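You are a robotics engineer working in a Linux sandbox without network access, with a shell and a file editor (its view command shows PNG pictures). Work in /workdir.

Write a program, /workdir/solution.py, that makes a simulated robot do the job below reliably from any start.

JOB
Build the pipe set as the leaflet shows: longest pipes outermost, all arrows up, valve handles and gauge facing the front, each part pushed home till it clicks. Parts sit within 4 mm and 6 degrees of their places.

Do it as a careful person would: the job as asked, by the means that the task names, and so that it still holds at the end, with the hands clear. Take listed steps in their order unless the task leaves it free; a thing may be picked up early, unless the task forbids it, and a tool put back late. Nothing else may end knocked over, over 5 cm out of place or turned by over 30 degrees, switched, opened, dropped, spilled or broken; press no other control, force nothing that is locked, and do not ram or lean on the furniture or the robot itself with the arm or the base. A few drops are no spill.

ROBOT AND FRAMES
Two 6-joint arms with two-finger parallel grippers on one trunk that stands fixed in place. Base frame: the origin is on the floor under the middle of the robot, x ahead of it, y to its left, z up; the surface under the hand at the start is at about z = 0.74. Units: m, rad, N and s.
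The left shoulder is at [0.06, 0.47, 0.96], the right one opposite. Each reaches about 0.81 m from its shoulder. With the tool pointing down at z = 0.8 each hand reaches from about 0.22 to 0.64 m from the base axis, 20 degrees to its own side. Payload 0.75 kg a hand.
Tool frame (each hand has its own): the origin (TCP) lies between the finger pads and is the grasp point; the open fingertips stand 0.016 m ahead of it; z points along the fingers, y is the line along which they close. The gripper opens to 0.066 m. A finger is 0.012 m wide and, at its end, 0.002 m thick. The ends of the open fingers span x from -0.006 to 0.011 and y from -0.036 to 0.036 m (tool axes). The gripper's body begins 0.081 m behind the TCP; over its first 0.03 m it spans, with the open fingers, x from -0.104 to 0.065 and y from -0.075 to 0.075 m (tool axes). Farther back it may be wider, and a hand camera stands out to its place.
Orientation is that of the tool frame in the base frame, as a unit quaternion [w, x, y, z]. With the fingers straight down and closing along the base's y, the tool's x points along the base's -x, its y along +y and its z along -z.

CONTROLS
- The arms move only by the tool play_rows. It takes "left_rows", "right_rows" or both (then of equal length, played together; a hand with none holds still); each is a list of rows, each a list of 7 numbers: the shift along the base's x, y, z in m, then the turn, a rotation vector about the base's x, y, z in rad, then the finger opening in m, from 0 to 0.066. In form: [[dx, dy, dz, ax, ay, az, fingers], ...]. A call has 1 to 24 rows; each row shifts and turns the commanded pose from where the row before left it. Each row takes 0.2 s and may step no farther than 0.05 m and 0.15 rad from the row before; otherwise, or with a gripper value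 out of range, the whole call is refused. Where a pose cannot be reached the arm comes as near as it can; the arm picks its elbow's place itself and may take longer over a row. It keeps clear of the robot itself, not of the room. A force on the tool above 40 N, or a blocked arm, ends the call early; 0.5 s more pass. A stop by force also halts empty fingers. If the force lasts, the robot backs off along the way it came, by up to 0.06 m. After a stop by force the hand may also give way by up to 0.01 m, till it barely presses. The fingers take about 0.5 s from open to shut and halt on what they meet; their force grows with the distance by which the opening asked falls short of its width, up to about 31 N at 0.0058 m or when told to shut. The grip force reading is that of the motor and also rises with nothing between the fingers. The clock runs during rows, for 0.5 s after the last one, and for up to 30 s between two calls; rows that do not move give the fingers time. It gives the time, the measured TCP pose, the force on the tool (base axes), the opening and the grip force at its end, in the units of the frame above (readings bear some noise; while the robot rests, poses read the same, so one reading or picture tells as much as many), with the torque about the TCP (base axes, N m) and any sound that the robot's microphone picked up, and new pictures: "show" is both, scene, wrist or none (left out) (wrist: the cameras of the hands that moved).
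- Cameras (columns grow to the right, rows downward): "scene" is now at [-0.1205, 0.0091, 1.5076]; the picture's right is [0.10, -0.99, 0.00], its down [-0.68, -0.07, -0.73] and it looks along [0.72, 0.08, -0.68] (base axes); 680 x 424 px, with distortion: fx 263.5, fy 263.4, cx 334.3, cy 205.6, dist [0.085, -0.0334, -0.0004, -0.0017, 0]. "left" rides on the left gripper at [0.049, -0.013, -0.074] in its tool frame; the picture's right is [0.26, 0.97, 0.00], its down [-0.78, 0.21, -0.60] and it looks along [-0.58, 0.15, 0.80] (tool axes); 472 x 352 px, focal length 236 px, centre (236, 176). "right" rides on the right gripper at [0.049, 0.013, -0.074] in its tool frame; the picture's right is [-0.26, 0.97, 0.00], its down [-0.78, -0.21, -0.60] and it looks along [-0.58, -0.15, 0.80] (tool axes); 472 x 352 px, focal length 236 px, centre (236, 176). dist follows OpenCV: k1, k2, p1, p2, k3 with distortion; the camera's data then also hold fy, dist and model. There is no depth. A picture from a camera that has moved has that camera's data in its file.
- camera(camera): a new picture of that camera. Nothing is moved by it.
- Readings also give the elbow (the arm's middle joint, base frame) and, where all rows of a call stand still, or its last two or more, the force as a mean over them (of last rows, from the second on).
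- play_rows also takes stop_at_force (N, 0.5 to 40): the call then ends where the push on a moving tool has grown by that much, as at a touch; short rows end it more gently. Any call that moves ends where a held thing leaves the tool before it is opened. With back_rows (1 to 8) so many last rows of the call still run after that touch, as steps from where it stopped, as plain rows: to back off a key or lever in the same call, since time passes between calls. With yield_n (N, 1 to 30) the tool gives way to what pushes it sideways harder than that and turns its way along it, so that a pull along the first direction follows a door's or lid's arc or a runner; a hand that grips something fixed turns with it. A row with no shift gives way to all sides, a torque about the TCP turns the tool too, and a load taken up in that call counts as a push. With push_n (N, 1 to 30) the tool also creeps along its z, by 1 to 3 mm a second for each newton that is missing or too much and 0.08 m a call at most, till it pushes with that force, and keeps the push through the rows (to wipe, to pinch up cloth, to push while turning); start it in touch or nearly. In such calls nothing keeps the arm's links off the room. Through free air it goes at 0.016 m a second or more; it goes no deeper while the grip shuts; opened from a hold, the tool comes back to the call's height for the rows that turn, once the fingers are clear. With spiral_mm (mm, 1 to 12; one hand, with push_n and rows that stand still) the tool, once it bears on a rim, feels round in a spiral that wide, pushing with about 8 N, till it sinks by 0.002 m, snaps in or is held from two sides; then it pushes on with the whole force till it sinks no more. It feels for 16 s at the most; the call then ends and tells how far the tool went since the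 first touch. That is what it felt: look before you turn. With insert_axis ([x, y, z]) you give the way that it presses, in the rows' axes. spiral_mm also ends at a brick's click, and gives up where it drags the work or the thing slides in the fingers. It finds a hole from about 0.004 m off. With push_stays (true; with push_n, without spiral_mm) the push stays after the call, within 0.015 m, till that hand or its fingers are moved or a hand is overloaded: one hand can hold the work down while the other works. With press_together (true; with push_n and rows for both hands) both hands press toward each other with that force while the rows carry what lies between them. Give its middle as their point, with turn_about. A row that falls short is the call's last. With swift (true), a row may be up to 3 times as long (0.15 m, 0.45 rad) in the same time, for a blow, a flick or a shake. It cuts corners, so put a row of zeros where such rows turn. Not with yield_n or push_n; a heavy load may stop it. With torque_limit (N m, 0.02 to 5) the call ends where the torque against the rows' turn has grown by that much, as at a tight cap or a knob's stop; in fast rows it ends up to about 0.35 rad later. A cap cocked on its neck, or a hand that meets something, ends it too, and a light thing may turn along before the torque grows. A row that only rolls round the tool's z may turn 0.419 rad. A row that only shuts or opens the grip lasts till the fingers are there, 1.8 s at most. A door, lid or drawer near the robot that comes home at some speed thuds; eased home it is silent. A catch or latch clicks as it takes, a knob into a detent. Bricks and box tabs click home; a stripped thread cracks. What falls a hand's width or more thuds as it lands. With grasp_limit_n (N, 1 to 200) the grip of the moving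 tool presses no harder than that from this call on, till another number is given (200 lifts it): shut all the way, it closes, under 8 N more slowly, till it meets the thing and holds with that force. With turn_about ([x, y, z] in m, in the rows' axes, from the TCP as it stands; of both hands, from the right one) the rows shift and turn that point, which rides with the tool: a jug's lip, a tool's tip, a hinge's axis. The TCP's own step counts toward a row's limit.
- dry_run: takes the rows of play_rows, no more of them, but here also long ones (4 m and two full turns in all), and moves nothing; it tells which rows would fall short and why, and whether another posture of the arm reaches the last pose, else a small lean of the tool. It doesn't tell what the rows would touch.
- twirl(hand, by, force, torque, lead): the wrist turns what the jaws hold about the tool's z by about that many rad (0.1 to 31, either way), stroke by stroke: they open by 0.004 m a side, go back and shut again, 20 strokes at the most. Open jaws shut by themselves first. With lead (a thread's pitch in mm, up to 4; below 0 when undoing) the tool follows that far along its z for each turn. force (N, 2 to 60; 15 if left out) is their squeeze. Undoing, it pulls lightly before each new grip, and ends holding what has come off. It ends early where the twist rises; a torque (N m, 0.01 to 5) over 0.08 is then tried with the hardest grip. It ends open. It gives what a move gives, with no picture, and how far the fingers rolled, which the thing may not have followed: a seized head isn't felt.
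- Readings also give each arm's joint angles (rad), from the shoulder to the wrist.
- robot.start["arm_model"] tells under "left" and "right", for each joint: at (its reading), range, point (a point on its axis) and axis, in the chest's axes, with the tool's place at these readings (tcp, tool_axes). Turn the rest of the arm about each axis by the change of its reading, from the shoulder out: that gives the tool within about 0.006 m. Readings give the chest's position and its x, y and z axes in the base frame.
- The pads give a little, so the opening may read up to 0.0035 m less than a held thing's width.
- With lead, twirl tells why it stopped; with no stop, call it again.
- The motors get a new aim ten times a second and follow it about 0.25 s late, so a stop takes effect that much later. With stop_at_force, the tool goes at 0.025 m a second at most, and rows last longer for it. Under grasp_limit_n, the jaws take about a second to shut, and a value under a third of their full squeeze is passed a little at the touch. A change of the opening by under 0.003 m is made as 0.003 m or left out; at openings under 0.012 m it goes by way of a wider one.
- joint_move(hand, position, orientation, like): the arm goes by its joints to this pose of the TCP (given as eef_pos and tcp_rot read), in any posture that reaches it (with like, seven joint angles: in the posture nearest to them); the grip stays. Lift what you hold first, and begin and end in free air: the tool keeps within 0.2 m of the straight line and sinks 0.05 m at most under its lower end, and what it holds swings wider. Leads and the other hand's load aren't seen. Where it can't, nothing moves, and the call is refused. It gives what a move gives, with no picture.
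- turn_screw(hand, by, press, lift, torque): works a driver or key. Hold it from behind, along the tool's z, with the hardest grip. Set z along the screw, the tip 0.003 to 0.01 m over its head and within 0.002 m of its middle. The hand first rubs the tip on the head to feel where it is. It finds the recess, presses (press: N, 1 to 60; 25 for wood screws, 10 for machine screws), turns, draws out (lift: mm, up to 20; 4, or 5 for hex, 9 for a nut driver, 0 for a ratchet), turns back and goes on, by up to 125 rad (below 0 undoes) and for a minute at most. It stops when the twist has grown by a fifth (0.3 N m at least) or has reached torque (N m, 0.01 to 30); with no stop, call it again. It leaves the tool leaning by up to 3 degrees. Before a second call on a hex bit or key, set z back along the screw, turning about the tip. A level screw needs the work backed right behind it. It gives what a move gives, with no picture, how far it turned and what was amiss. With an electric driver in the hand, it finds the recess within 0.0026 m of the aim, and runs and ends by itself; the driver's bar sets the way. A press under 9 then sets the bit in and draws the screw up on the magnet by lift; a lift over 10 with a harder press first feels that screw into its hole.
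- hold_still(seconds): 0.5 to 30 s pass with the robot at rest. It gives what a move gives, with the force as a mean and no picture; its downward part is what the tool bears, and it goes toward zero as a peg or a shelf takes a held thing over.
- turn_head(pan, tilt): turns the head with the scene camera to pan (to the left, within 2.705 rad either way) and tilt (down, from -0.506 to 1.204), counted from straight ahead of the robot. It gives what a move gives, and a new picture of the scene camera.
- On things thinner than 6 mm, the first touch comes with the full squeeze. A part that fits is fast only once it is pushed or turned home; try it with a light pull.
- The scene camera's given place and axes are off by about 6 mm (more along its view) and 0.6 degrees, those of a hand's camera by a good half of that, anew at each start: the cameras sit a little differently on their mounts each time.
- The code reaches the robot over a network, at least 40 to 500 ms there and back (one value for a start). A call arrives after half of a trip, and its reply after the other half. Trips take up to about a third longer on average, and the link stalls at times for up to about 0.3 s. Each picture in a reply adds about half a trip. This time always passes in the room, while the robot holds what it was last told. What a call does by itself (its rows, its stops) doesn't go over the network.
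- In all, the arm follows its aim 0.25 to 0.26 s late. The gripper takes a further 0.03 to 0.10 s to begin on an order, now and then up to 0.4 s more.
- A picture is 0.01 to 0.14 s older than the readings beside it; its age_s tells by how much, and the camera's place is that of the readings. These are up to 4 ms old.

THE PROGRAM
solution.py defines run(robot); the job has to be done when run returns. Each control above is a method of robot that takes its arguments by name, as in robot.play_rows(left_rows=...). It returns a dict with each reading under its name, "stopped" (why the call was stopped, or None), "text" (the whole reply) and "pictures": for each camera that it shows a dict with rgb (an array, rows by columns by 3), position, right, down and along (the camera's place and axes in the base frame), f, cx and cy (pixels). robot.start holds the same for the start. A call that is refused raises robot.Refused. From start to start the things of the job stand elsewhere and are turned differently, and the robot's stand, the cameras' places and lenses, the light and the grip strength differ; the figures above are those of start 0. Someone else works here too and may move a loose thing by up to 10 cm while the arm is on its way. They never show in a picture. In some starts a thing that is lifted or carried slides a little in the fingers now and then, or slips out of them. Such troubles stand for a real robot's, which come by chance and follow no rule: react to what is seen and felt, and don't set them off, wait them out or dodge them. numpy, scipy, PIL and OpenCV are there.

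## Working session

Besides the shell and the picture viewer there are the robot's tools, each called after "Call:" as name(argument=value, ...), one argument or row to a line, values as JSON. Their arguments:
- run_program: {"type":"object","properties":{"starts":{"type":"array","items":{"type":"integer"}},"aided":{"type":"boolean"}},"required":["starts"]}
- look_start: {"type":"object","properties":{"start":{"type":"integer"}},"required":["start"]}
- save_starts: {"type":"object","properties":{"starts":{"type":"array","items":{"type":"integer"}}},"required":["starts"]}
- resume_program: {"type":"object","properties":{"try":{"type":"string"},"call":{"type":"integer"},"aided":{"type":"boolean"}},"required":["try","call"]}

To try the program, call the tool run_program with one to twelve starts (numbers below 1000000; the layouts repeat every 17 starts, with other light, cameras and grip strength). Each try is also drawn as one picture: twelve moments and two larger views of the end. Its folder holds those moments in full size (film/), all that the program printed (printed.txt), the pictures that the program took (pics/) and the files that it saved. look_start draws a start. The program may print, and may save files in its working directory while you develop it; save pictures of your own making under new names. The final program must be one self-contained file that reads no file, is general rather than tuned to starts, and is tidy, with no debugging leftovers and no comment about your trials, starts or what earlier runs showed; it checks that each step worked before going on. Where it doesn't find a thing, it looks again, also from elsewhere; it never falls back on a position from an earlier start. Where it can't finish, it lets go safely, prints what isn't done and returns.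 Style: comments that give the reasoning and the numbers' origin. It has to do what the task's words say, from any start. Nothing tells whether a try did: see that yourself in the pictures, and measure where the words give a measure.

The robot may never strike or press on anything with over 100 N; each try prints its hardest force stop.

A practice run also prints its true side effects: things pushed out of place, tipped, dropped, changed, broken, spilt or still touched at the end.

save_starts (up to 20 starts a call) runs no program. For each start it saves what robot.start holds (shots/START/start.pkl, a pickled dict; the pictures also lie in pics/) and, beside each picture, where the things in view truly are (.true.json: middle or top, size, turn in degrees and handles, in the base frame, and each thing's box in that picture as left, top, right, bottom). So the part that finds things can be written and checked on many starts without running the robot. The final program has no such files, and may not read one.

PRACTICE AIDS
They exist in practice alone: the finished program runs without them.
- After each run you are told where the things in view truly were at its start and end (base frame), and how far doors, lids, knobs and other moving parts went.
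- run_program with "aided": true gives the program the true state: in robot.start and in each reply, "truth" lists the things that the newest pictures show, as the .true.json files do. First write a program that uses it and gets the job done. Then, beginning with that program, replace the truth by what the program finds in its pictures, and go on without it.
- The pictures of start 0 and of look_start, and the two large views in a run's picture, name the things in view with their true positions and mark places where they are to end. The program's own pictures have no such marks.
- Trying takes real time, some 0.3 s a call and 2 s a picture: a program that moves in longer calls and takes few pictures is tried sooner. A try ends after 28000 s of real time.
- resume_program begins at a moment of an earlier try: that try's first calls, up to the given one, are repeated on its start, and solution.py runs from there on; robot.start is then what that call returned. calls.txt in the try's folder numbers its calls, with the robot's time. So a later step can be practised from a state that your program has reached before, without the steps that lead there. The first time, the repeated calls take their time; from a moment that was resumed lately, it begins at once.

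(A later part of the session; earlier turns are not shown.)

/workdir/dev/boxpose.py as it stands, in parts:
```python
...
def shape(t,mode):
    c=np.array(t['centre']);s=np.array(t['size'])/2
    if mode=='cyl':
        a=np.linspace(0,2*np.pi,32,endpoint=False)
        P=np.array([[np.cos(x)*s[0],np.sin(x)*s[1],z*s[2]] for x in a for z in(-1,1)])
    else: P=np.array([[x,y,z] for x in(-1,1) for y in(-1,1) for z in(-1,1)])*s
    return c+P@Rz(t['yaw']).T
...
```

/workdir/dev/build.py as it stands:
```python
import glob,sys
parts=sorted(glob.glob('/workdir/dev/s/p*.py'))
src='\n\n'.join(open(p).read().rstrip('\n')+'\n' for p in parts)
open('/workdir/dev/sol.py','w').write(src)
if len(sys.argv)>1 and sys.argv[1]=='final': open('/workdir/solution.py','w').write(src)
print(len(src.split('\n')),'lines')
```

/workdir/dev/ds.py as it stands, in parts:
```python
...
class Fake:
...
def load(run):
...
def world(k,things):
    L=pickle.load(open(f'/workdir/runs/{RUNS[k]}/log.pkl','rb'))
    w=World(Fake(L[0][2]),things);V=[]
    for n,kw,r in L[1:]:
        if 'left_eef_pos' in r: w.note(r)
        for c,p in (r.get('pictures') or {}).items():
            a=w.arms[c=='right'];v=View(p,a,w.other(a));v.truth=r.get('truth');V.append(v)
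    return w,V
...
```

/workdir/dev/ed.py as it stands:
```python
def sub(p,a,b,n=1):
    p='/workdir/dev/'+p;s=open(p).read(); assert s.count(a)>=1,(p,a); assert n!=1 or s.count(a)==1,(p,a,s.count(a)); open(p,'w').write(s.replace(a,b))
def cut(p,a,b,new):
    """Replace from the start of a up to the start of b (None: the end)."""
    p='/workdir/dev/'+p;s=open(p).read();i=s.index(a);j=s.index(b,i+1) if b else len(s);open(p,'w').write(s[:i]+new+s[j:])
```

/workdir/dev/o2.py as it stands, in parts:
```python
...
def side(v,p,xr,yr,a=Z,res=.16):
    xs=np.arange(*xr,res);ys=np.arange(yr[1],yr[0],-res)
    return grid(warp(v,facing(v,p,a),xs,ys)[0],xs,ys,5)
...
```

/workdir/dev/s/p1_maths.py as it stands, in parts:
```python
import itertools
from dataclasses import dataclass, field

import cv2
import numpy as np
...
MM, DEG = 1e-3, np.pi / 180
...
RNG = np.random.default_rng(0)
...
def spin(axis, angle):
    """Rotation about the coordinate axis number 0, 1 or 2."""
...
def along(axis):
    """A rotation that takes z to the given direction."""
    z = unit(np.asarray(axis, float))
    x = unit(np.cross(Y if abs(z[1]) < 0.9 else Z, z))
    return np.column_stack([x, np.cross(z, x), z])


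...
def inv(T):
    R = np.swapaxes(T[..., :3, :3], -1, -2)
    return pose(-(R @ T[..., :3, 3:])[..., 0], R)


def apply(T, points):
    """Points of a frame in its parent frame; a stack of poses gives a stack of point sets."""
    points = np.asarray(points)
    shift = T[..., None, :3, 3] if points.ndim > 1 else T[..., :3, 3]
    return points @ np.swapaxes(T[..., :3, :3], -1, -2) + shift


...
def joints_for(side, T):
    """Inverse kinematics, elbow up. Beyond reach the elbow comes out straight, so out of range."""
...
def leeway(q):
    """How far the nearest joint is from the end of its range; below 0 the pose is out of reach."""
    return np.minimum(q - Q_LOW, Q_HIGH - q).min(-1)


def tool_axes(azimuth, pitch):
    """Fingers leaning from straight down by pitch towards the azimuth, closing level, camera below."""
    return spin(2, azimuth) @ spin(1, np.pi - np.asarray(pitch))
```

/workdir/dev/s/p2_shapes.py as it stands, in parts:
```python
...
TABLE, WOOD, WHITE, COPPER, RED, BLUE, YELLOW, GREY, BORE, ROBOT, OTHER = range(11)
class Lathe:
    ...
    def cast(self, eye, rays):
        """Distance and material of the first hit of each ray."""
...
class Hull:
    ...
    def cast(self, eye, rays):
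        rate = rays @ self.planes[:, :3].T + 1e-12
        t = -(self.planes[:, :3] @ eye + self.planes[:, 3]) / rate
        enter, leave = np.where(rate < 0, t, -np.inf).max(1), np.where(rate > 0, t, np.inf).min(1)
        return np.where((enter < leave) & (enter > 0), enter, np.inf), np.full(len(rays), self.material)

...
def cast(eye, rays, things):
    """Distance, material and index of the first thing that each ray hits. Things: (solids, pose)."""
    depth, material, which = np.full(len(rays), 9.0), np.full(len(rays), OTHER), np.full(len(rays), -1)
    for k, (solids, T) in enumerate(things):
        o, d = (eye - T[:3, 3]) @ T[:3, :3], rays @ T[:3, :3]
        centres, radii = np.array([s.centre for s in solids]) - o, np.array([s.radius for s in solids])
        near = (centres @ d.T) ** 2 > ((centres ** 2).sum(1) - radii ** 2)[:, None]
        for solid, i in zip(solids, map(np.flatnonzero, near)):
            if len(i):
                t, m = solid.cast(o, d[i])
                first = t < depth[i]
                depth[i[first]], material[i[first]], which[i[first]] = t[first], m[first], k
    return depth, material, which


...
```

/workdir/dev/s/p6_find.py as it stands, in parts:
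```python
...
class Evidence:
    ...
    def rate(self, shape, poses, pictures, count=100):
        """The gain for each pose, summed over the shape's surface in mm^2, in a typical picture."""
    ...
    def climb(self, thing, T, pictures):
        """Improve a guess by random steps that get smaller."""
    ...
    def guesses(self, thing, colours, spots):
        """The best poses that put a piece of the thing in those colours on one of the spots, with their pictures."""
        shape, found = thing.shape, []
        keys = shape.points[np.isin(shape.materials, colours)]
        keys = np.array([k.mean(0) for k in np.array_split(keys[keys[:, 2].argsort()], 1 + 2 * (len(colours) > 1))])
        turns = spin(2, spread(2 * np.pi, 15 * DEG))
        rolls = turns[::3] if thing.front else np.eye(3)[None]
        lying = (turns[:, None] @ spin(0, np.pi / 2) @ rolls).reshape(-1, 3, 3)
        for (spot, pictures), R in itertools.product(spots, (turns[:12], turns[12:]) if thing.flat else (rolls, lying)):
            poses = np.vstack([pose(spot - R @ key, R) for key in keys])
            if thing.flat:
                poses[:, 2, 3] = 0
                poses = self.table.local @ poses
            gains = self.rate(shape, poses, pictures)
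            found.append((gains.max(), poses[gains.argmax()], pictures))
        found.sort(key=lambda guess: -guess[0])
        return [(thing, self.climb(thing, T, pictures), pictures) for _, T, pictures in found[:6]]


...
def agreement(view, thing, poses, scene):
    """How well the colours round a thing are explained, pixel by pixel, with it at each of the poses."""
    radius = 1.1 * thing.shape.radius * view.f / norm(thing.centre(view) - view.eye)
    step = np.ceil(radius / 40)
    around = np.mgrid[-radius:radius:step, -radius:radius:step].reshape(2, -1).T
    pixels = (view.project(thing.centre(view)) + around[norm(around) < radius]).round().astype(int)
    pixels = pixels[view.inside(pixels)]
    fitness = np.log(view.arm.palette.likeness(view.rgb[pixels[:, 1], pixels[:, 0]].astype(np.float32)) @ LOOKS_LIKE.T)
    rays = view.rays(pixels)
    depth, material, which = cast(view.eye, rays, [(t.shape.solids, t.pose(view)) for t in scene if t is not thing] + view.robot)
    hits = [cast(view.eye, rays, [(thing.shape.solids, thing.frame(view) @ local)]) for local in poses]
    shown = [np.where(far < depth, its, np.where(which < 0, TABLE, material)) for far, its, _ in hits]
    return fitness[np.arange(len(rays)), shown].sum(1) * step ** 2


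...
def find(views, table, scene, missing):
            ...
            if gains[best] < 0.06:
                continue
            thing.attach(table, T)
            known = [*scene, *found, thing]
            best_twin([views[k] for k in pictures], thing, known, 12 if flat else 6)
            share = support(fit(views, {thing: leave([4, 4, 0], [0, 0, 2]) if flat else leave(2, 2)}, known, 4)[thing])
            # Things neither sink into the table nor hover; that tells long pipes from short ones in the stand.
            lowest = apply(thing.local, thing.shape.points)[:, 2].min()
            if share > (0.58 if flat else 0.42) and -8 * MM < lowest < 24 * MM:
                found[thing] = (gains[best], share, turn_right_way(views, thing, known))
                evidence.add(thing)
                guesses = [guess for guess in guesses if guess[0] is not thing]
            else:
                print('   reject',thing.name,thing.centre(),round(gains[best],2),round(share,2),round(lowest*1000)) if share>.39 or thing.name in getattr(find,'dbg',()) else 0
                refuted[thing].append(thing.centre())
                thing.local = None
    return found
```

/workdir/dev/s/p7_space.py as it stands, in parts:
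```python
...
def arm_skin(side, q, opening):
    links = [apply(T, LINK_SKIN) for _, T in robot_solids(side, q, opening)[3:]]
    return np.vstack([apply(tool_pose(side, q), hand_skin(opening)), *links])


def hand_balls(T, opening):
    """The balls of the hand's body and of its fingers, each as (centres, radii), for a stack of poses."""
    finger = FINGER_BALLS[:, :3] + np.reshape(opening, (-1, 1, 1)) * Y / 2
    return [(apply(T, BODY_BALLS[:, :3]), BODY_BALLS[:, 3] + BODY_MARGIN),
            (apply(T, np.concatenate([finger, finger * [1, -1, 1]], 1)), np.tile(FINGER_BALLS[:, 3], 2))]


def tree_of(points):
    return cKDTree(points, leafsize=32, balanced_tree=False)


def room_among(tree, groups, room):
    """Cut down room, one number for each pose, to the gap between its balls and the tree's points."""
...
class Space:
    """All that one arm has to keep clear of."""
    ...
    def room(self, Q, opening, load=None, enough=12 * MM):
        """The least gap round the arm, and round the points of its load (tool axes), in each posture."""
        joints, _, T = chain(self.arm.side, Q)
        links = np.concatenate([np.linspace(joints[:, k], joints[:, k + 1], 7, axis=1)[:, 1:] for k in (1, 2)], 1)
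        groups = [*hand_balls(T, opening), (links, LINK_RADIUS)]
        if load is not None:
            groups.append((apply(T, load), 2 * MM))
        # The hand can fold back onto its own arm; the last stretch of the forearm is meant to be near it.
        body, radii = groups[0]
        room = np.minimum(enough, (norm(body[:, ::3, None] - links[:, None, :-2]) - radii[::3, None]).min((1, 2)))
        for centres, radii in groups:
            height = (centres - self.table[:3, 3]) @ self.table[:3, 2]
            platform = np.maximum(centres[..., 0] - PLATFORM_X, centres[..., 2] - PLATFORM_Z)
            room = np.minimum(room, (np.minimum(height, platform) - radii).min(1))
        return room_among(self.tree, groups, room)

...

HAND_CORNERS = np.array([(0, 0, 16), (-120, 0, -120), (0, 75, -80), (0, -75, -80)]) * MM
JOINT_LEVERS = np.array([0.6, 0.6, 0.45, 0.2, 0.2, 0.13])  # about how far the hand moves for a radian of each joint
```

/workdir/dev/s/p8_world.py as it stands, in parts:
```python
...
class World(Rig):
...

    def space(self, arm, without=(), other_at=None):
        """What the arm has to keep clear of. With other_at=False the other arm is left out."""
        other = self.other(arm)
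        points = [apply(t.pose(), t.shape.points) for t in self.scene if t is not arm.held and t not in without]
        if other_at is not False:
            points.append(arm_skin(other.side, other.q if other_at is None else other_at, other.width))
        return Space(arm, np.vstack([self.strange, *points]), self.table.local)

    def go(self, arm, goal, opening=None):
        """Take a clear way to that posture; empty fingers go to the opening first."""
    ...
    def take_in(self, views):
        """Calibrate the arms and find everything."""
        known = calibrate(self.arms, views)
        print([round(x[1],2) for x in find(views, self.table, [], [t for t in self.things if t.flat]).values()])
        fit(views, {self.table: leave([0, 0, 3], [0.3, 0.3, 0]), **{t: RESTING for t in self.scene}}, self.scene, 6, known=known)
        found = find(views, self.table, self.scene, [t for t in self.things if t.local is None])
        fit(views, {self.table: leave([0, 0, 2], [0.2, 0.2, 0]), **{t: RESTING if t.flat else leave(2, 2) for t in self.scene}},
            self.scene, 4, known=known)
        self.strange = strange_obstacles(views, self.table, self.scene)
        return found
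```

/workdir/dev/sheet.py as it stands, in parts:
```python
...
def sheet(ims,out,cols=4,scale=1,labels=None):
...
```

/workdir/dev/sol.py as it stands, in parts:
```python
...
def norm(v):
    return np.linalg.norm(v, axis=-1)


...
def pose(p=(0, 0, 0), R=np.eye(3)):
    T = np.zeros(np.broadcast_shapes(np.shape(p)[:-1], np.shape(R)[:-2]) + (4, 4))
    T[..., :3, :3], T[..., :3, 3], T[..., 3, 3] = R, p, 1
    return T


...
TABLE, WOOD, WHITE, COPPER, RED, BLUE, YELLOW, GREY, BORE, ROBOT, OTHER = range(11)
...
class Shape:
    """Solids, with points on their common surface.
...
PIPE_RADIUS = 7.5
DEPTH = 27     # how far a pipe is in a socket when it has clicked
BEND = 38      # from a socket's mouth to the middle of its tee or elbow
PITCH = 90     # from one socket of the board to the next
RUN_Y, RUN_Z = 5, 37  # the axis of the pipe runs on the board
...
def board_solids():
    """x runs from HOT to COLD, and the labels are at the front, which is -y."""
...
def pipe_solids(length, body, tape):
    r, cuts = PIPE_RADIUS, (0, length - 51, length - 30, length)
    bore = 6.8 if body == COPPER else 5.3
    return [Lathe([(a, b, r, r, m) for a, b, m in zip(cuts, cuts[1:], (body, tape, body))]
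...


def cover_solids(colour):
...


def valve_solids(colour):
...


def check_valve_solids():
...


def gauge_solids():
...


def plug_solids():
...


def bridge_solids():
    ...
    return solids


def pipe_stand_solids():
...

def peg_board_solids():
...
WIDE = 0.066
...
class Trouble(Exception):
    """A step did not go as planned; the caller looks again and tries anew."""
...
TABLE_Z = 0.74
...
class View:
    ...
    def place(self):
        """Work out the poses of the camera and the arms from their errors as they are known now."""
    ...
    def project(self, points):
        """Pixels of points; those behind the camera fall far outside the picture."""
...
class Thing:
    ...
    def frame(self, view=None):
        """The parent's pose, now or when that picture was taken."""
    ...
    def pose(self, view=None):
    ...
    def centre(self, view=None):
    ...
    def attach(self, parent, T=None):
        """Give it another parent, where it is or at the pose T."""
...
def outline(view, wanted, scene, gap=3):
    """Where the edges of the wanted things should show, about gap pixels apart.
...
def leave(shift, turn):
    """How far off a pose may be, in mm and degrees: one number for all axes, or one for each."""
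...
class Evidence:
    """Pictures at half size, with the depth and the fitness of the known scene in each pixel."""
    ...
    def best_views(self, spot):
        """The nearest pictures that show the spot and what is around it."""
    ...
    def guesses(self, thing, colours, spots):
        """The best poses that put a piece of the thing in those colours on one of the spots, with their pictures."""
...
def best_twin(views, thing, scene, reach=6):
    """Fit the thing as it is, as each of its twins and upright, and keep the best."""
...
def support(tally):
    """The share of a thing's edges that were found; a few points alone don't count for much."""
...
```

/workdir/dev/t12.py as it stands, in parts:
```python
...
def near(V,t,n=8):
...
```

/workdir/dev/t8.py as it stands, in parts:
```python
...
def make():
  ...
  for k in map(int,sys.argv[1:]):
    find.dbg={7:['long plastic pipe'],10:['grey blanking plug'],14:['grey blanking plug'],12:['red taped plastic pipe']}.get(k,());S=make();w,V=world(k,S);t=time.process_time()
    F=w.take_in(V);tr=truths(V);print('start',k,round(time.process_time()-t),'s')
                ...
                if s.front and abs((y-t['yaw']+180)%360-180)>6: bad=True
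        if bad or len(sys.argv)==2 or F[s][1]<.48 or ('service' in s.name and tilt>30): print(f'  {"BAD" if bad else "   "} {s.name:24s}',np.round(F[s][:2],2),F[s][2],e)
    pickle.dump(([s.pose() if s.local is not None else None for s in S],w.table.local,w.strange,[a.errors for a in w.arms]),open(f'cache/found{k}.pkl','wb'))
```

```bash
cd /workdir/dev; cat > t15.py <<'E'
from t8 import *
def loadw(k,S=None):
    S=S or make();w,V=world(k,S);P,w.table.local,w.strange,E=pickle.load(open(f'/workdir/dev/cache/found{k}.pkl','rb'))
    for a,e in zip(w.arms,E): a.errors=e
    for v in V: v.place()
    for s,p in zip(S,P):
        if p is not None: s.attach(w.table,p)
    return w,V,S
def zoom(v,t,scene,n=300,r=None):
    d=norm(v.eye-t.centre(v));r=(r or max(t.shape.radius*1.3,.022))/d*v.f;k=n/2/r;u0=v.project(t.centre(v))
    M=np.array([[-k,0,n/2+k*u0[0]],[0,-k,n/2+k*u0[1]]]);im=cv2.warpAffine(v.rgb,M,(n,n),flags=cv2.INTER_CUBIC)
    for x in outline(v,[t],scene,1.5)[1]@M[:,:2].T+M[:,2]: cv2.circle(im,tuple(np.round(x).astype(int)),1,(255,0,255),-1)
    return im
if __name__=='__main__':
  ims=[]
  for k,c in ((14,[.267,.384,.749]),(10,[.582,.33,.747]),(7,[.57,.414,.749])):
    w,V,S=loadw(k);t=S[17];ev=Evidence(V,w.table,w.scene);ks=ev.best_views(np.array(c))
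    _,T,_=ev.guesses(t,(WHITE,GREY),[(np.array(c),ks)])[0];t.attach(w.table,T);near=[V[j] for j in ks]
    best_twin(near,t,w.scene);print([round(support(fit([v],{t:leave(.01,.01)},w.scene,4)[t]),2) for v in near],support(fit(V,{t:leave(2,2)},w.scene,4)[t]),support(fit(near,{t:leave(2,2)},w.scene,4)[t]))
    ims+=[zoom(v,t,w.scene) for v in near[:6]]
  sheet(ims,'/workdir/v/a.png',6,1)
E
python3 t15.py
```

```text
[np.float64(0.26), np.float64(0.23), np.float64(0.28), np.float64(0.23), np.float64(0.2), np.float64(0.17), np.float64(0.05)] 0.3113499343171292 0.3328052348282329
[np.float64(0.31), np.float64(0.25), np.float64(0.33), np.float64(0.25), np.float64(0.27), np.float64(0.25), np.float64(0.27)] 0.3528378076901353 0.36409561073803753
[np.float64(0.27), np.float64(0.39), np.float64(0.24), np.float64(0.22), np.float64(0.25), np.float64(0.23), np.float64(0.26)] 0.4082689077903362 0.3808328853258486
```

View /workdir/v/a.png

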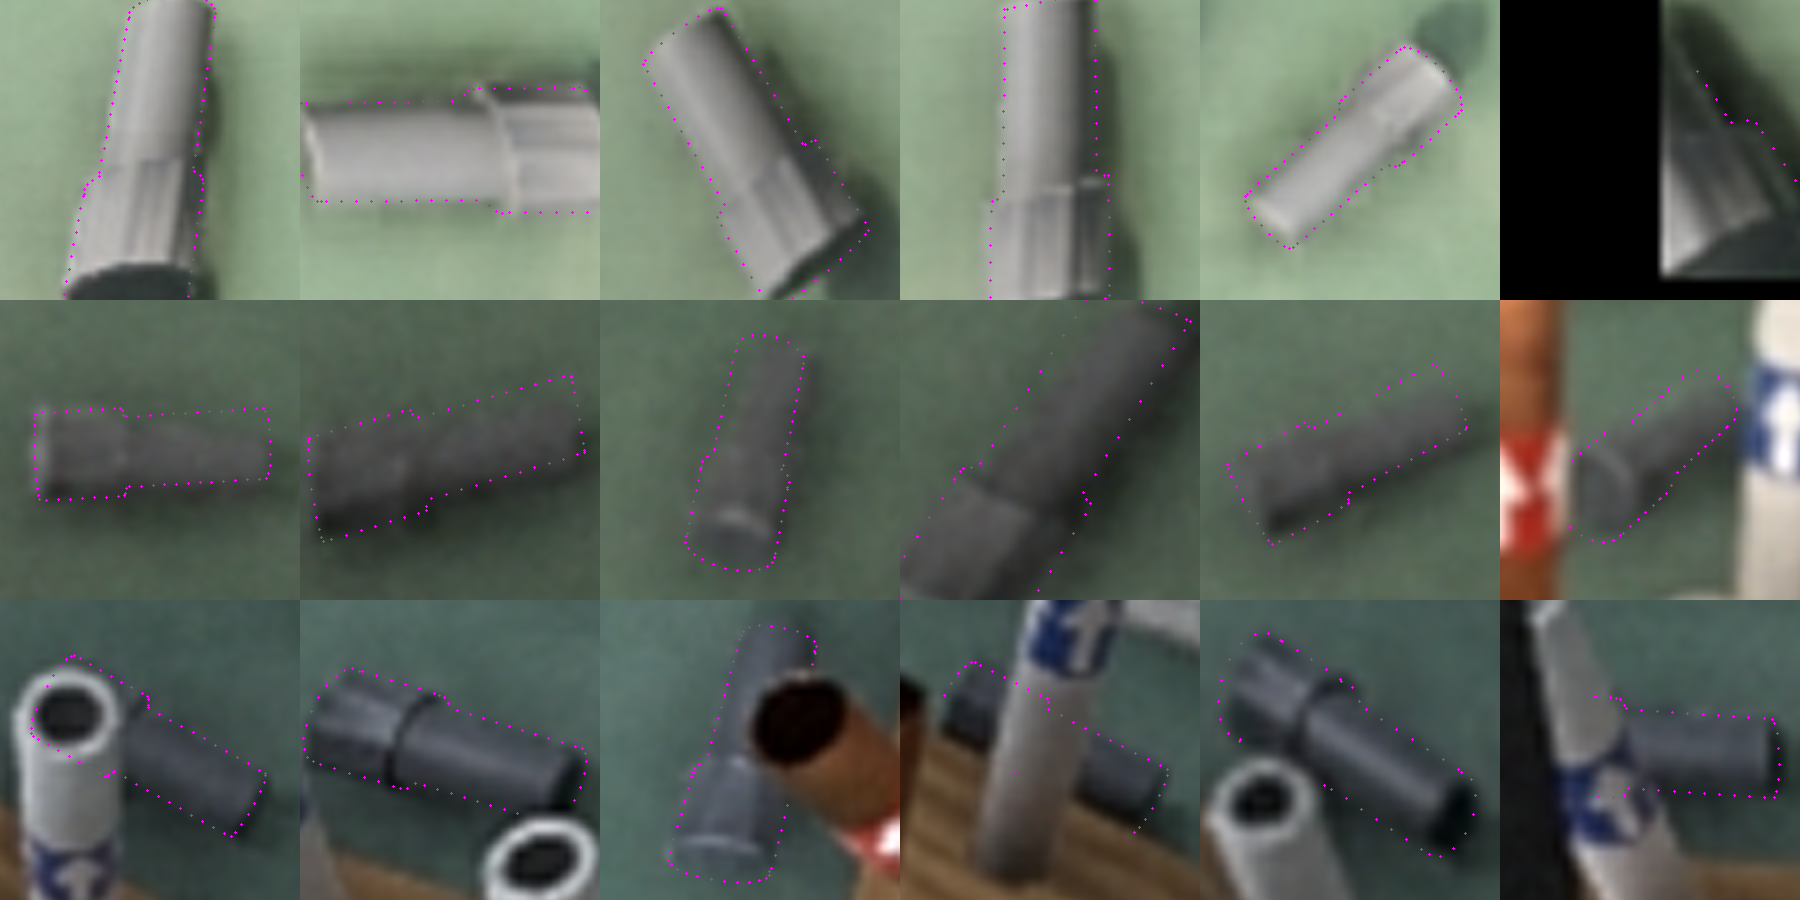

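```bash
cd /workdir/dev; python3 - <<'E'
from ed import *
sub('s/p2_shapes.py','''np.full(len(rays), 9.0), np.full(len(rays), OTHER)''','''np.full(len(rays), 9.0), np.full(len(rays), TABLE)''')
sub('s/p6_find.py','''    depth, material, which = cast(view.eye, rays, [(t''','''    depth, material, _ = cast(view.eye, rays, [(t''')
sub('s/p6_find.py','''its, np.where(which < 0, TABLE, material))''','''its, material)''')
cut('s/p6_find.py','        for (spot, pictures), R in','PLAIN =','''        for R in (turns[:12], turns[12:]) if thing.flat else (rolls, lying):
            rated = []
            for spot, pictures in spots:
                poses = np.vstack([pose(spot - R @ key, R) for key in keys])
                if thing.flat:
                    poses[:, 2, 3] = 0
                    poses = self.table.local @ poses
                gains = self.rate(shape, poses, pictures)
                rated.append((gains.max(), poses[gains.argmax()], pictures))
            found += sorted(rated, key=lambda guess: -guess[0])[:4]
        return [(thing, self.climb(thing, T, pictures), pictures) for _, T, pictures in found]


''')
sub('s/p6_find.py','''if share>.39 or''','''if share>.42 or''')
sub('s/p6_find.py','''(0.58 if flat else 0.42)''','''(0.6 if flat else 0.48)''')
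sub('s/p8_world.py','''round(x[1],2) for''','''float(round(x[1],2)) for''')
sub('t8.py',"find.dbg={7:['long plastic pipe'],10:['grey blanking plug'],14:['grey blanking plug'],12:['red taped plastic pipe']}.get(k,());","")
sub('t8.py',"F[s][1]<.48 or ('service' in s.name and tilt>30)","F[s][1]<.6")
E
python3 build.py
export OMP_NUM_THREADS=1; (python3 t8.py 0 1 2 3 4 5 6 7 8 > cache/o1.txt 2>&1 & python3 t8.py 9 10 11 12 13 14 15 16 > cache/o2.txt 2>&1; wait); cat cache/o1.txt cache/o2.txt
```

```text
1433 lines
[0.75, 0.76, 0.69]
   reject red taped copper pipe [0.558 0.463 0.819] 0.26 0.7 30
start 0 26 s
      grey blanking plug       [0.64 0.57] None [1. 0. 0.] tilt 86/85 yaw 151/173.0
[0.79, 0.72, 0.75]
   reject blue service valve [0.541 0.198 0.756] 0.15 0.45 -3
   reject blue service valve [0.541 0.198 0.755] 0.17 0.43 -3
start 1 27 s
  BAD blue service valve       [0.43 0.56] [-11703.427 -11815.431] [7. 2. 6.] tilt 78/79 yaw 35/-145.0
  BAD push-on gauge            [0.3 0.7] [0.06 0.06] [-1. -0. -3.] tilt 3/0 yaw 84/-96.0
      grey blanking plug       [0.57 0.6 ] None [-0.  1.  0.] tilt 83/85 yaw -13/76.0
[0.73, 0.74, 0.71]
start 2 25 s
      grey blanking plug       [0.6  0.57] None [ 1.  1. -0.] tilt 86/85 yaw 144/-60.0
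[0.75, 0.77, 0.74]
start 3 24 s
  BAD blue service valve       [0.56 0.68] [-12157.155 -11878.103] [ 0. -1.  3.] tilt 108/73 yaw 118/-113.0
[0.7, 0.73, 0.72]
start 4 25 s
      grey blanking plug       [0.51 0.53] None [-5. -1.  1.] tilt 82/85 yaw -71/19.0
[0.72, 0.67, 0.7]
start 5 25 s
[0.75, 0.62, 0.71]
start 6 27 s
[0.75, 0.77, 0.72]
start 7 27 s
  BAD red service valve        [0.79 0.73] [-9083.459 -9092.72 ] [-0.  1. -0.] tilt 90/90 yaw -103/79.0
      grey blanking plug       [0.34 0.51] None [3. 1. 0.] tilt 85/85 yaw -174/-84.0
[0.71, 0.76, 0.75]
start 8 24 s
  BAD red service valve        [0.79 0.74] [-9053.02  -9119.713] [ 1. -1. -0.] tilt 90/90 yaw -98/84.0
[0.77, 0.73, 0.77]
start 9 25 s
  BAD red service valve        [0.68 0.74] [-11902.691 -12099.524] [-0.  1.  0.] tilt 90/90 yaw 54/46.0
[0.76, 0.73, 0.73]
start 10 25 s
  BAD grey blanking plug       [0.54 0.5 ] None [ 3. -1. -2.] tilt 97/85 yaw -162/-129.0
[0.74, 0.64, 0.75]
start 11 24 s
[0.71, 0.69, 0.75]
   reject blue taped plastic pipe [0.509 0.434 0.817] 0.25 0.72 30
start 12 26 s
  BAD red service valve        [0.67 0.7 ] [-12217.823 -12612.677] [-1.  1.  1.] tilt 108/108 yaw 81/102.0
      grey blanking plug       [0.56 0.58] None [0. 2. 1.] tilt 82/85 yaw -167/-144.0
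[0.77, 0.76, 0.68]
start 13 26 s
[0.77, 0.71, 0.79]
start 14 27 s
      grey blanking plug       [0.27 0.51] None [ 2.  2. -2.] tilt 83/85 yaw -43/47.0
[0.7, 0.69, 0.65]
start 15 24 s
      grey blanking plug       [0.68 0.57] None [-1.  1. -0.] tilt 88/85 yaw 97/-108.0
[0.65, 0.71, 0.72]
start 16 23 s
  BAD blue service valve       [0.56 0.69] [-9571.221 -9879.685] [ 0. -1.  3.] tilt 108/108 yaw -121/-55.0
      grey blanking plug       [0.51 0.59] None [-2.  1. -0.] tilt 86/85 yaw 107/-163.0
```

```bash
cd /workdir/dev; cat > s/p9_grips.py <<'E'
# ----------------------------------------------------------------------------------------------
# Planning how to hold a part. Where no grip serves both to pick it up and to put it in, it is
# stood on the table on the way and taken again, by either hand.
# ----------------------------------------------------------------------------------------------

PAD_X = 3 * MM      # the middle of the pads lies this far from the TCP, towards the camera
STAND_OFF = 0.045   # the fingers come and go in a straight line over this distance
LIFT = 0.035        # clears the pipe stand's holes, which are 21 mm deep
HOVER = 0.015       # the first gap between a part and what it goes in
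LEAST_ROOM = 2.5 * MM
SET_DOWN_COST = 4   # a poor grip costs about 1, a tight fit for the hand about as much
TURNS = np.arange(24) * 15 * DEG


@dataclass
class Grips:
    """Tool poses in a part's frame. Those in one row are the same but for the part's symmetry."""
    T: np.ndarray
    width: np.ndarray
    opening: np.ndarray
    cost: np.ndarray


@dataclass(eq=False)
class Part(Thing):
    sites: list = ()            # to grip: (middle, axis, width, cost, turns about the axis), in mm
    base: Thing = None          # what it goes in or on
    seat: np.ndarray = None     # its pose there, in that thing's frame
    travel: float = DEPTH * MM  # from the first touch to home

    def variants(self, T):
        """Tool poses in the part's frame that come to the same as T."""
        return T[..., None, :, :] if self.front else pose(R=spin(2, TURNS)) @ T[..., None, :, :]

    @cached_property
    def grips(self):
        """All grips in which only the pads touch it, each with the least opening that gets the fingers on and off."""
        T, rows = [], []
        for (middle, axis, width, cost, turns), depth in itertools.product(self.sites, (4, 11)):
            R = tool_axes(np.array(turns if self.front else [0])[:, None], TURNS - 165 * DEG).reshape(-1, 3, 3)
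            T.append(pose(np.array(middle) * MM, along(axis) @ R) @ pose((-PAD_X, 0, -depth * MM)))
            rows += [(width * MM, cost + 0.6 * (depth > 4))] * len(R)
        T, (width, cost), tree = np.vstack(T), np.transpose(rows), tree_of(self.shape.points)
        opening, unsolved = np.zeros(len(T)), room_among(tree, hand_balls(T, width), 5 * MM) > -0.7 * MM
        for wider in np.array([13, 21, 30]) * MM:
            tried, room = np.minimum(width + wider, WIDE), np.where(unsolved, 5 * MM, -1)
            for back in np.linspace(0, STAND_OFF, 4):
                room = room_among(tree, hand_balls(T @ pose(-back * Z), tried), room)
            opening[room > 4 * MM], unsolved = tried[room > 4 * MM], unsolved & (room <= 4 * MM)
        return Grips(*(x[opening > 0] for x in (self.variants(T), width, opening, cost)))


def awkwardness(q, T):
    """The cost of working in a posture: near a joint's limit, or with the camera not looking from below."""
    return np.where(leeway(q) > 0.08, np.exp(-leeway(q).clip(0) / 0.15) + 0.6 * abs(T[..., 2, 0] + 0.7), np.inf)


def tightness(space, T, width, opening, rise):
    """The cost of coming to each tool pose with open fingers and of rising from it with the part, or the reverse."""
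    cost, q = np.zeros(len(T)), joints_for(space.arm.side, T)
    room = np.full(len(T), 12 * MM)
    stages = [(T @ pose(-back * Z), opening, 0) for back in np.linspace(0, STAND_OFF, 4)]
    # Shut on the part, the fingers are bound to be near what it sits in.
    stages += [(pose(up[:, None] * Z) @ T, width, 2 * MM) for up in np.linspace(0, rise, 4)]
    for stage, fingers, allowed in stages:
        Q = joints_for(space.arm.side, stage)
        cost[(leeway(Q) < 0.03) | (abs(Q - q).max(1) > 0.9)] = np.inf
        left = (room > LEAST_ROOM) & (cost == 0)
        if left.any():
            room[left] = np.minimum(room[left], space.room(Q[left], fingers[left]) + allowed)
    return np.where(room > LEAST_ROOM, cost + 2.5 * np.exp(-room.clip(0) / (4 * MM)), np.inf)


def cheapest(legs, resting, holding):
    """The least costs of having the part at each rest and in each grip, by putting it down and taking it up."""
    for _ in range(3):
        holding = np.minimum(holding, (resting[:, None, None] + legs).min(0))
        resting = np.r_[resting[:2], np.minimum(resting, (holding + legs).min((1, 2)) + SET_DOWN_COST)[2:]]
    return resting, holding


def plan(spaces, part, rests, rises, daring):
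    """The next move for a part, and what the whole way costs.

    The rests are its pose now, its seat, and places on the table; the rises tell how high it is
    lifted from each. Gives the arm, the rest's number, the tool's pose and the opening. The room
    round the hand is checked only for the grips that promise most. Daring adds chance to the
    choice, so that a way that has failed is not taken for ever.
    """
    grips, arms = part.grips, [space.arm for space in spaces]
    start, holding = np.r_[0, np.full(len(rests) - 1, np.inf)], np.inf
    if part.parent in arms:
        holder = part.parent
        grips = Grips(*(np.concatenate([old, [new]]) for old, new in zip(
            vars(grips).values(), (part.variants(inv(part.local)), holder.width + 2 * MM, holder.release, 0))))
        start[0], holding = np.inf, np.full((2, len(grips.T)), np.inf)
        holding[arms.index(holder), -1] = 0
    cost = np.full((len(rests), 2, *grips.T.shape[:2]), np.inf)
    for r, rest in enumerate(rests):
        T = rest @ grips.T
        above = apply(T, HAND_CORNERS)[..., 2].min(-1) > TABLE_Z - 0.01
        for a, arm in enumerate(arms):
            cost[r, a][above] = awkwardness(joints_for(arm.side, T[above]), T[above])
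    cost += (grips.cost + daring * RNG.exponential(size=(2, len(grips.T))))[..., None] / 2
    goal, checked = np.r_[np.inf, 0, np.full(len(rests) - 2, np.inf)], np.isinf(cost)
    for _ in range(200):
        guess = cost + 0.5 * ~checked
        (to_rest, to_grip), (from_rest, from_grip) = (cheapest(guess.min(-1), *ends) for ends in ((start, holding), (goal, np.inf)))
        taking = guess + (to_rest[:, None, None] + from_grip)[..., None]
        putting = guess + (to_grip + (from_rest + SET_DOWN_COST * (goal > 0))[:, None, None])[..., None]
        through = np.minimum(taking, putting)
        if not (through[~checked] < through.min() + 1e-6).any():
            break
        some = np.argpartition(np.where(checked, np.inf, through).ravel(), 200)[:200]
        r, a, k, s = np.unravel_index(some[~checked.flat[some]], cost.shape)
        for n, space in enumerate(spaces):
            i = r[a == n], n, k[a == n], s[a == n]
            if len(i[0]):
                cost[i] += tightness(space, rests[i[0]] @ grips.T[i[2:]], grips.width[i[2]], grips.opening[i[2]], rises[i[0]])
                checked[i] = True
    first = np.where(checked, putting + (holding - to_grip.clip(0, 99))[..., None] if part.parent in arms else taking[:1], np.inf)
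    r, a, k, s = np.unravel_index(first.argmin(), first.shape if part.parent not in arms else cost.shape)
    return first.min(), arms[a], r, rests[r] @ grips.T[k, s], grips.opening[k]
E
python3 - <<'E'
from ed import *
sub('s/p1_maths.py','from dataclasses import dataclass, field\n','from dataclasses import dataclass\nfrom functools import cached_property\n')
cut('s/p9_grips.py','    first = np.where(checked',None,'''    first = np.where(np.isfinite(holding)[..., None], putting, np.inf) if part.parent in arms else taking[:1]
    first = np.where(checked[:len(first)], first, np.inf)
    r, a, k, s = np.unravel_index(first.argmin(), first.shape)
    return first.min(), arms[a], r, rests[r] @ grips.T[k, s], grips.opening[k]
''')
sub('s/p7_space.py','''            height = (centres - self.table[:3, 3]) @ self.table[:3, 2]
''','''            height = (centres - self.table[:3, 3]) @ self.table[:3, 2] + 2 * MM  # brushing the table does no harm
''')
sub('s/p7_space.py','HAND_CORNERS = np.array([(0, 0, 16), (-120, 0, -120), (0, 75, -80), (0, -75, -80)]) * MM','HAND_CORNERS = np.array([(0, 0, 16), (-122, 0, -96), (63, 0, -70), (0, 76, -72), (0, -76, -72)]) * MM')
E
cat > s/pb_job.py <<'E'
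# ----------------------------------------------------------------------------------------------
# The job.
# ----------------------------------------------------------------------------------------------

NUT, WAIST = 29.6, 22.6  # across a fitting's ribbed nut, and across its body
COVER_FOOT = 25          # where a cover comes to rest, counted from the foot of its pipe


def on_axis(*rows):
    """Sites to grip on a part's own axis, from rows of height, width and cost."""
    return [((0, 0, height), Z, width, cost, TURNS) for height, width, cost in rows]


def pipe(name, length, body, tape, base, seat):
    # The tape of the shortest pipes is in their middle, so only its arrows tell which end is up.
    arrows = dict(flip=Y, signs=((-9, 9), (-9, 9), (length - 39.5, length - 33)))
    shape = Shape(pipe_solids(length, body, tape), **arrows if length < 90 else dict(twins=[np.pi * Y]))
    # Held near its middle, a pipe does not swing in the fingers.
    sites = on_axis(*((h, 2 * PIPE_RADIUS, ((h - 0.6 * length) / 35) ** 2) for h in range(length - 12, 20, -11)))
    return Part(name, shape, tape, sites=sites, base=base, seat=pose(np.array(seat) * MM))


def top_of(thing):
    """Where, on its axis, the next part's foot comes to lie: a socket's depth below its top."""
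    return np.array([0, 0, round(2 * thing.shape.centre[2] / MM) - DEPTH])


def pipe_set():
    """The board, the two holders, and the parts in the leaflet's order."""
    board = Thing("board", Shape(board_solids(), [np.pi * Z]), flat=True)
    holders = [Thing("pipe stand", Shape(pipe_stand_solids()), flat=True),
               Thing("peg board", Shape(peg_board_solids(), [np.pi * Z]), flat=True)]

    def fitting(name, shape, key, base, sites, front=False):
        return Part(name, shape, key, front, sites=sites, base=base, seat=pose(top_of(base) * MM))

    risers = [pipe(name, length, body, tape, board, (x * PITCH, RUN_Y, RUN_Z + BEND - DEPTH))
              for name, length, body, tape, x in (
                  ("red taped copper pipe", 94, COPPER, RED, -0.5), ("blue taped copper pipe", 82, COPPER, BLUE, 0.5),
                  ("long copper pipe", 118, COPPER, RED, -1.5), ("long plastic pipe", 118, WHITE, BLUE, 1.5))]
    covers = [Part("collet cover on the " + riser.name, Shape(cover_solids(riser.key), [np.pi * Y]), riser.key,
                   sites=on_axis((6, 29, 0), (8, 29, 0.2)), base=riser, seat=pose(COVER_FOOT * MM * Z),
                   travel=(top_of(riser)[2] + DEPTH - COVER_FOOT) * MM) for riser in risers]
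    valves = [fitting(name, Shape(valve_solids(riser.key), flip=Y), riser.key, riser,
                      on_axis((18, NUT, 0.3), (38, WAIST, 0), (58, NUT, 0.2)), front=True)
              for name, riser in zip(("red service valve", "blue service valve"), risers)]
    check = fitting("check valve", Shape(check_valve_solids(), flip=Y, signs=((-13, 13), (-13, 13), (42, 49))),
                    YELLOW, risers[2], on_axis((18, NUT, 0.3), (41, WAIST, 0), (64, NUT, 0.3)))
    # Held by its flat faces, the gauge squares up to the fingers.
    dial = Shape(gauge_solids(), [a * DEG * Z for a in (-60, -30, 30, 60, 90)], Z, ((-15, 15), (-14, -12), (62, 92)))
    faces = [((0, -0.5, h), Z, 25, 0, [0]) for h in (70, 84)] + [((0, -0.5, h), Z, 25, 0, [np.pi]) for h in (70, 84)]
    gauge = fitting("gauge", dial, YELLOW, risers[3], on_axis((18, NUT, 1.5), (40, 20, 2.5)) + faces, front=True)
    uppers = [pipe("red taped plastic pipe", 82, WHITE, RED, valves[0], top_of(valves[0])),
              pipe("blue taped plastic pipe", 94, WHITE, BLUE, valves[1], top_of(valves[1]))]
    plug = fitting("blanking plug", Shape(plug_solids(), [np.pi * Y]), GREY, check, on_axis((38, 20, 0), (42, 20, 0.2)))
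    nuts = [((x, 0, 18), Z, NUT, 1.2, TURNS) for x in (-45, 45)] + [((x, 0, BEND), X, NUT, 0.2, TURNS) for x in (-25, 25)]
    bridge = fitting("test link", Shape(bridge_solids()), RED, uppers[0], nuts, front=True)
    bridge.seat[0, 3] = PITCH / 2 * MM
    return board, holders, [*risers, *covers, *valves, check, gauge, *uppers, plug, bridge]
E
cat > s/pa_work.py <<'E'
# ----------------------------------------------------------------------------------------------
# Picking up, setting down and pushing home.
# ----------------------------------------------------------------------------------------------

class Fitter(World):
    def __init__(self, robot):
        self.board, holders, self.parts = pipe_set()
        super().__init__(robot, [self.board, *holders, *self.parts])

    def free_spots(self, part):
        """Places on the table with room for a part and a hand, spread over where the arms reach."""
        points = np.vstack([self.strange, *(apply(t.pose(), t.shape.points[::3]) for t in self.scene if t is not part)])
        grid = np.mgrid[0.27:0.6:0.02, -0.45:0.45:0.02].reshape(2, -1).T
        gap = tree_of(points[:, :2]).query(grid)[0] - norm(part.shape.points[:, :2]).max()
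        worth, spots = np.where(gap > 0.02, np.minimum(gap, 0.07) - 0.08 * abs(grid[:, 1]) + 1, 0), []
        while worth.any() and len(spots) < 10:
            spots.append(np.r_[grid[worth.argmax()], 0])
            worth[norm(grid - spots[-1][:2]) < 0.08] = 0
        return spots

    def next_move(self, part, daring):
        spaces = [self.space(arm, without=[part], others=[]) for arm in self.arms]
        turns = spin(2, TURNS[::3])
        rests = [part.pose(), part.base.pose() @ part.seat]
        # Straight to its seat if that is easy; else by way of standing it up; else by way of laying it down, too.
        for ways in ([], turns if part.front else turns[:1], turns @ spin(0, -np.pi / 2)):
            for spot, R in itertools.product(self.free_spots(part) if len(ways) else [], ways):
                rests.append(self.table.local @ pose(spot - Z * (part.shape.points @ R[2]).min(), R))
            rises = np.r_[LIFT, part.travel + HOVER, [LIFT] * (len(rests) - 2)]
            cost, *move = plan(spaces, part, np.array(rests), rises, daring)
            if cost < (np.inf if len(ways) else SET_DOWN_COST + 1):
                return cost, *move, rests[move[1]]
        raise Trouble("neither hand can take it to its place")
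E
python3 - <<'E'
from ed import *
cut('s/p8_world.py','    def space(','    def go(','''    def space(self, arm, without=(), others=None):
        """What the arm has to keep clear of, with the other arm as it stands or in the given postures."""
        other = self.other(arm)
        points = [apply(t.pose(), t.shape.points) for t in self.scene if t is not arm.held and t not in without]
        points += [arm_skin(other.side, q, other.width) for q in ([other.q] if others is None else others)]
        return Space(arm, np.vstack([self.strange, *points]), self.table.local)

''')
E
python3 build.py; cat > t16.py <<'E'
from t15 import *
def loadf(k):
    L=pickle.load(open(f'/workdir/runs/{RUNS[k]}/log.pkl','rb'))
    w=Fitter(Fake(L[0][2]));P,w.table.local,w.strange,E=pickle.load(open(f'/workdir/dev/cache/found{k}.pkl','rb'))
    P=P[:3]+[P[i] for i in (3,4,5,6,9,10,11,12,13,14,15,16,7,8,17,18)]
    for s,p in zip(w.things,P): s.attach(w.table,p)
    return w
if __name__=='__main__':
  G=None
  for k in map(int,sys.argv[1:]):
    w=loadf(k);print('start',k,flush=True)
    if G:
        for p,g in zip(w.parts,G): p.__dict__['grips']=g
    else:
        t=time.process_time();G=[p.grips for p in w.parts];print([g.T.shape[:2] for g in G],time.process_time()-t)
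    for p in w.parts:
        t=time.process_time();s=''
        try:
          for _ in range(8):
            cost,arm,r,T,op,rest=w.next_move(p,0)
            q=joints_for(arm.side,T);sp=w.space(arm,[p],[]);g=apply(inv(rest),apply(T,[.003,0,.004]))*1000
            s+=f" | {cost:.1f} {arm.side[0]}{r} th{np.degrees(np.arctan2(-T[2,0],-T[2,2])):.0f} lw{leeway(q):.2f} rm{sp.room(q[None],op)[0]*1000:.0f}"+(f" h{g[2]:.0f}" if r==0 else '')
            if r==0:
                arm.reading=q-arm.errors[:6];p.attach(arm,rest);arm.held=p;arm.release=op;arm.width=op-.015
            else:
                arm.held=None;p.attach(w.table,rest)
                if r==1: break
        except Trouble as e: s+=' FAIL '+str(e)
        for a in w.arms: a.held=None
        p.parent=p.base;p.local=p.seat
        if len(sys.argv)==2 or s.count('|')!=2 or 'FAIL' in s: print(f'  {p.name[-26:]:26s} {time.process_time()-t:.1f}s',s,flush=True)
E
python3 t16.py 0
```

```text
1655 lines
start 0
[(272, 24), (237, 24), (325, 24), (324, 24), (96, 24), (96, 24), (96, 24), (96, 24), (1450, 1), (1450, 1), (120, 24), (1433, 1), (237, 24), (271, 24), (96, 24), (1518, 1)] 2.8635247130000003
  red taped copper pipe      0.3s  | 0.5 l0 th46 lw0.31 rm12 h60 | 0.2 l1 th45 lw0.41 rm12
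  blue taped copper pipe     0.5s  | 0.5 l0 th45 lw0.55 rm12 h48 | 0.3 l1 th45 lw0.26 rm11
  long copper pipe           0.3s  | 0.4 l0 th45 lw0.33 rm12 h73 | 0.2 l1 th45 lw0.50 rm12
  long plastic pipe          0.4s  | 1.3 l0 th61 lw0.33 rm12 h84 | 0.7 l1 th60 lw0.12 rm12
   the red taped copper pipe 0.3s  | 2.7 l0 th48 lw0.30 rm4 h13 | 0.7 l1 th45 lw0.35 rm10
  the blue taped copper pipe 0.2s  | 3.2 l0 th31 lw0.34 rm3 h14 | 1.0 l1 th30 lw0.18 rm6
  er on the long copper pipe 0.4s  | 2.5 l0 th47 lw0.25 rm4 h13 | 0.6 l1 th45 lw0.46 rm10
  r on the long plastic pipe 0.3s  | 2.4 r0 th44 lw0.25 rm5 h13 | 0.6 r1 th45 lw0.43 rm10
  red service valve          0.1s  | 0.9 r0 th45 lw0.22 rm12 h58 | 0.4 r1 th45 lw0.21 rm12
  blue service valve         0.1s  | 0.8 r0 th30 lw0.56 rm12 h58 | 0.3 r1 th30 lw0.37 rm12
  check valve                0.9s  | 7.5 r0 th1 lw0.28 rm4 h64 FAIL neither hand can take it to its place
  gauge                      0.2s  | 0.9 r0 th29 lw0.16 rm12 h84 | 0.3 r1 th30 lw0.54 rm12
  red taped plastic pipe     0.5s  | 0.4 l0 th45 lw0.49 rm12 h48 | 0.2 l1 th45 lw0.55 rm11
  blue taped plastic pipe    0.7s  | 0.4 l0 th45 lw0.58 rm12 h60 | 0.2 l1 th45 lw0.39 rm12
  blanking plug              0.6s  | 2.3 l0 th4 lw0.27 rm6 h42 | 0.4 l1 th90 lw0.56 rm11
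  test link                  1.4s  FAIL neither hand can take it to its place
```

```bash
cd /workdir/dev; cat > t17.py <<'E'
from t16 import *
import sol
w=loadf(0)
for p in w.parts[:10]: p.parent=p.base;p.local=p.seat
p=w.parts[10]
old=sol.plan
def pl(*a):
    r=old(*a);print(len(a[2]),r[:3]);return r
sol.plan=pl
cost,arm,r,T,op,rest=w.next_move(p,0)
q=joints_for(arm.side,T);arm.reading=q-arm.errors[:6];p.attach(arm,rest);arm.held=p;arm.release=op;arm.width=op-.015
print(op,p.local.round(3))
print(np.round(w.free_spots(p),2))
try: w.next_move(p,0)
except Trouble as e: print(e)
arm.held=None
for p in w.parts[:15]: p.parent=p.base;p.local=p.seat
p=w.parts[15];g=p.grips
for name,rest,rise in (('pick',p.pose(),.035),('seat',p.base.pose()@p.seat,.042)):
  for arm in w.arms:
    T=rest@g.T[:,0];c=awkwardness(joints_for(arm.side,T),T);ok=np.isfinite(c)
    c[ok]+=tightness(w.space(arm,[p],[]),T[ok],g.width[ok],g.opening[ok],np.full(ok.sum(),rise))
    i=np.argsort(c)[:6];print(name,arm.side,ok.sum(),np.isfinite(c).sum(),c[i]);print(np.c_[g.T[i,0,:3,3]*1000,g.T[i,0,:3,2],g.T[i,0,:3,1]].round(1))
print(p.pose().round(2),w.board.pose().round(2))
E
python3 t17.py
```

```text
2 (np.float64(inf), <sol.Arm object at 0x7f6289363b60>, np.int64(0))
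12 (np.float64(7.465721536696731), <sol.Arm object at 0x7f6288c8df90>, np.int64(0))
0.0426 [[-0.    -0.    -1.     0.067]
 [ 0.966  0.259 -0.    -0.   ]
 [ 0.259 -0.966  0.     0.004]
 [ 0.     0.     0.     1.   ]]
[[ 0.27 -0.01  0.  ]
 [ 0.27  0.07  0.  ]
 [ 0.33  0.13  0.  ]
 [ 0.27  0.19  0.  ]
 [ 0.39  0.19  0.  ]
 [ 0.27 -0.25  0.  ]
 [ 0.33  0.25  0.  ]
 [ 0.39 -0.07  0.  ]
 [ 0.35 -0.29  0.  ]
 [ 0.27  0.31  0.  ]]
2 (np.float64(inf), <sol.Arm object at 0x7f6289363b60>, np.int64(0))
12 (np.float64(inf), <sol.Arm object at 0x7f6289363b60>, np.int64(0))
92 (np.float64(inf), <sol.Arm object at 0x7f6289363b60>, np.int64(0))
neither hand can take it to its place
pick left 28 0 [inf inf inf inf inf inf]
[[-46.9   0.   13.4  -0.3   0.    1.    0.    1.    0. ]
 [-45.6   0.   13.   -0.5   0.    0.9   0.    1.    0. ]
 [-40.4   0.   20.   -0.5   0.   -0.9   0.    1.    0. ]
 [-41.1   0.   21.1  -0.3   0.   -1.    0.    1.    0. ]
 [-42.    0.   22.    0.    0.   -1.    0.    1.    0. ]
 [-43.1   0.   22.6   0.3   0.   -1.    0.    1.    0. ]]
pick right 317 0 [inf inf inf inf inf inf]
[[-46.9   0.   13.4  -0.3   0.    1.    0.    1.    0. ]
 [-45.6   0.   13.   -0.5   0.    0.9   0.    1.    0. ]
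 [-40.4   0.   20.   -0.5   0.   -0.9   0.    1.    0. ]
 [-41.1   0.   21.1  -0.3   0.   -1.    0.    1.    0. ]
 [-42.    0.   22.    0.    0.   -1.    0.    1.    0. ]
 [-43.1   0.   22.6   0.3   0.   -1.    0.    1.    0. ]]
seat left 246 89 [0.157 0.16  0.18  0.199 0.202 0.212]
[[-30.7  -2.6  47.6   0.7   0.2  -0.7   0.    1.    0.3]
 [-25.7  -1.3  42.8   0.7   0.2  -0.7   0.    1.    0.3]
 [ 19.3  -2.6  47.6   0.7   0.2  -0.7   0.    1.    0.3]
 [-30.7   0.   47.9   0.7   0.   -0.7   0.    1.    0. ]
 [-25.7   0.   42.9   0.7   0.   -0.7   0.    1.    0. ]
 [ 24.3  -1.3  42.8   0.7   0.2  -0.7   0.    1.    0.3]]
seat right 192 48 [0.168 0.173 0.279 0.294 0.307 0.319]
[[ 30.7  -2.6  47.6  -0.7   0.2  -0.7   0.   -1.   -0.3]
 [ 25.7  -1.3  42.8  -0.7   0.2  -0.7   0.   -1.   -0.3]
 [ 50.5  -1.5  27.9  -0.7   0.2  -0.7  -0.3  -1.    0. ]
 [-19.3  -4.9  46.6  -0.7   0.4  -0.6   0.   -0.9  -0.5]
 [ 50.7  -0.   27.9  -0.7   0.   -0.7  -0.   -1.    0. ]
 [ 27.9  -5.5  47.5  -0.5   0.4  -0.7   0.   -0.9  -0.5]]
[[ 0.85 -0.01 -0.53  0.37]
 [-0.53 -0.01 -0.85 -0.13]
 [-0.    1.   -0.02  0.76]
 [ 0.    0.    0.    1.  ]] [[-0.07  1.   -0.    0.52]
 [-1.   -0.07 -0.    0.03]
 [-0.    0.    1.    0.74]
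 [ 0.    0.    0.    1.  ]]
```

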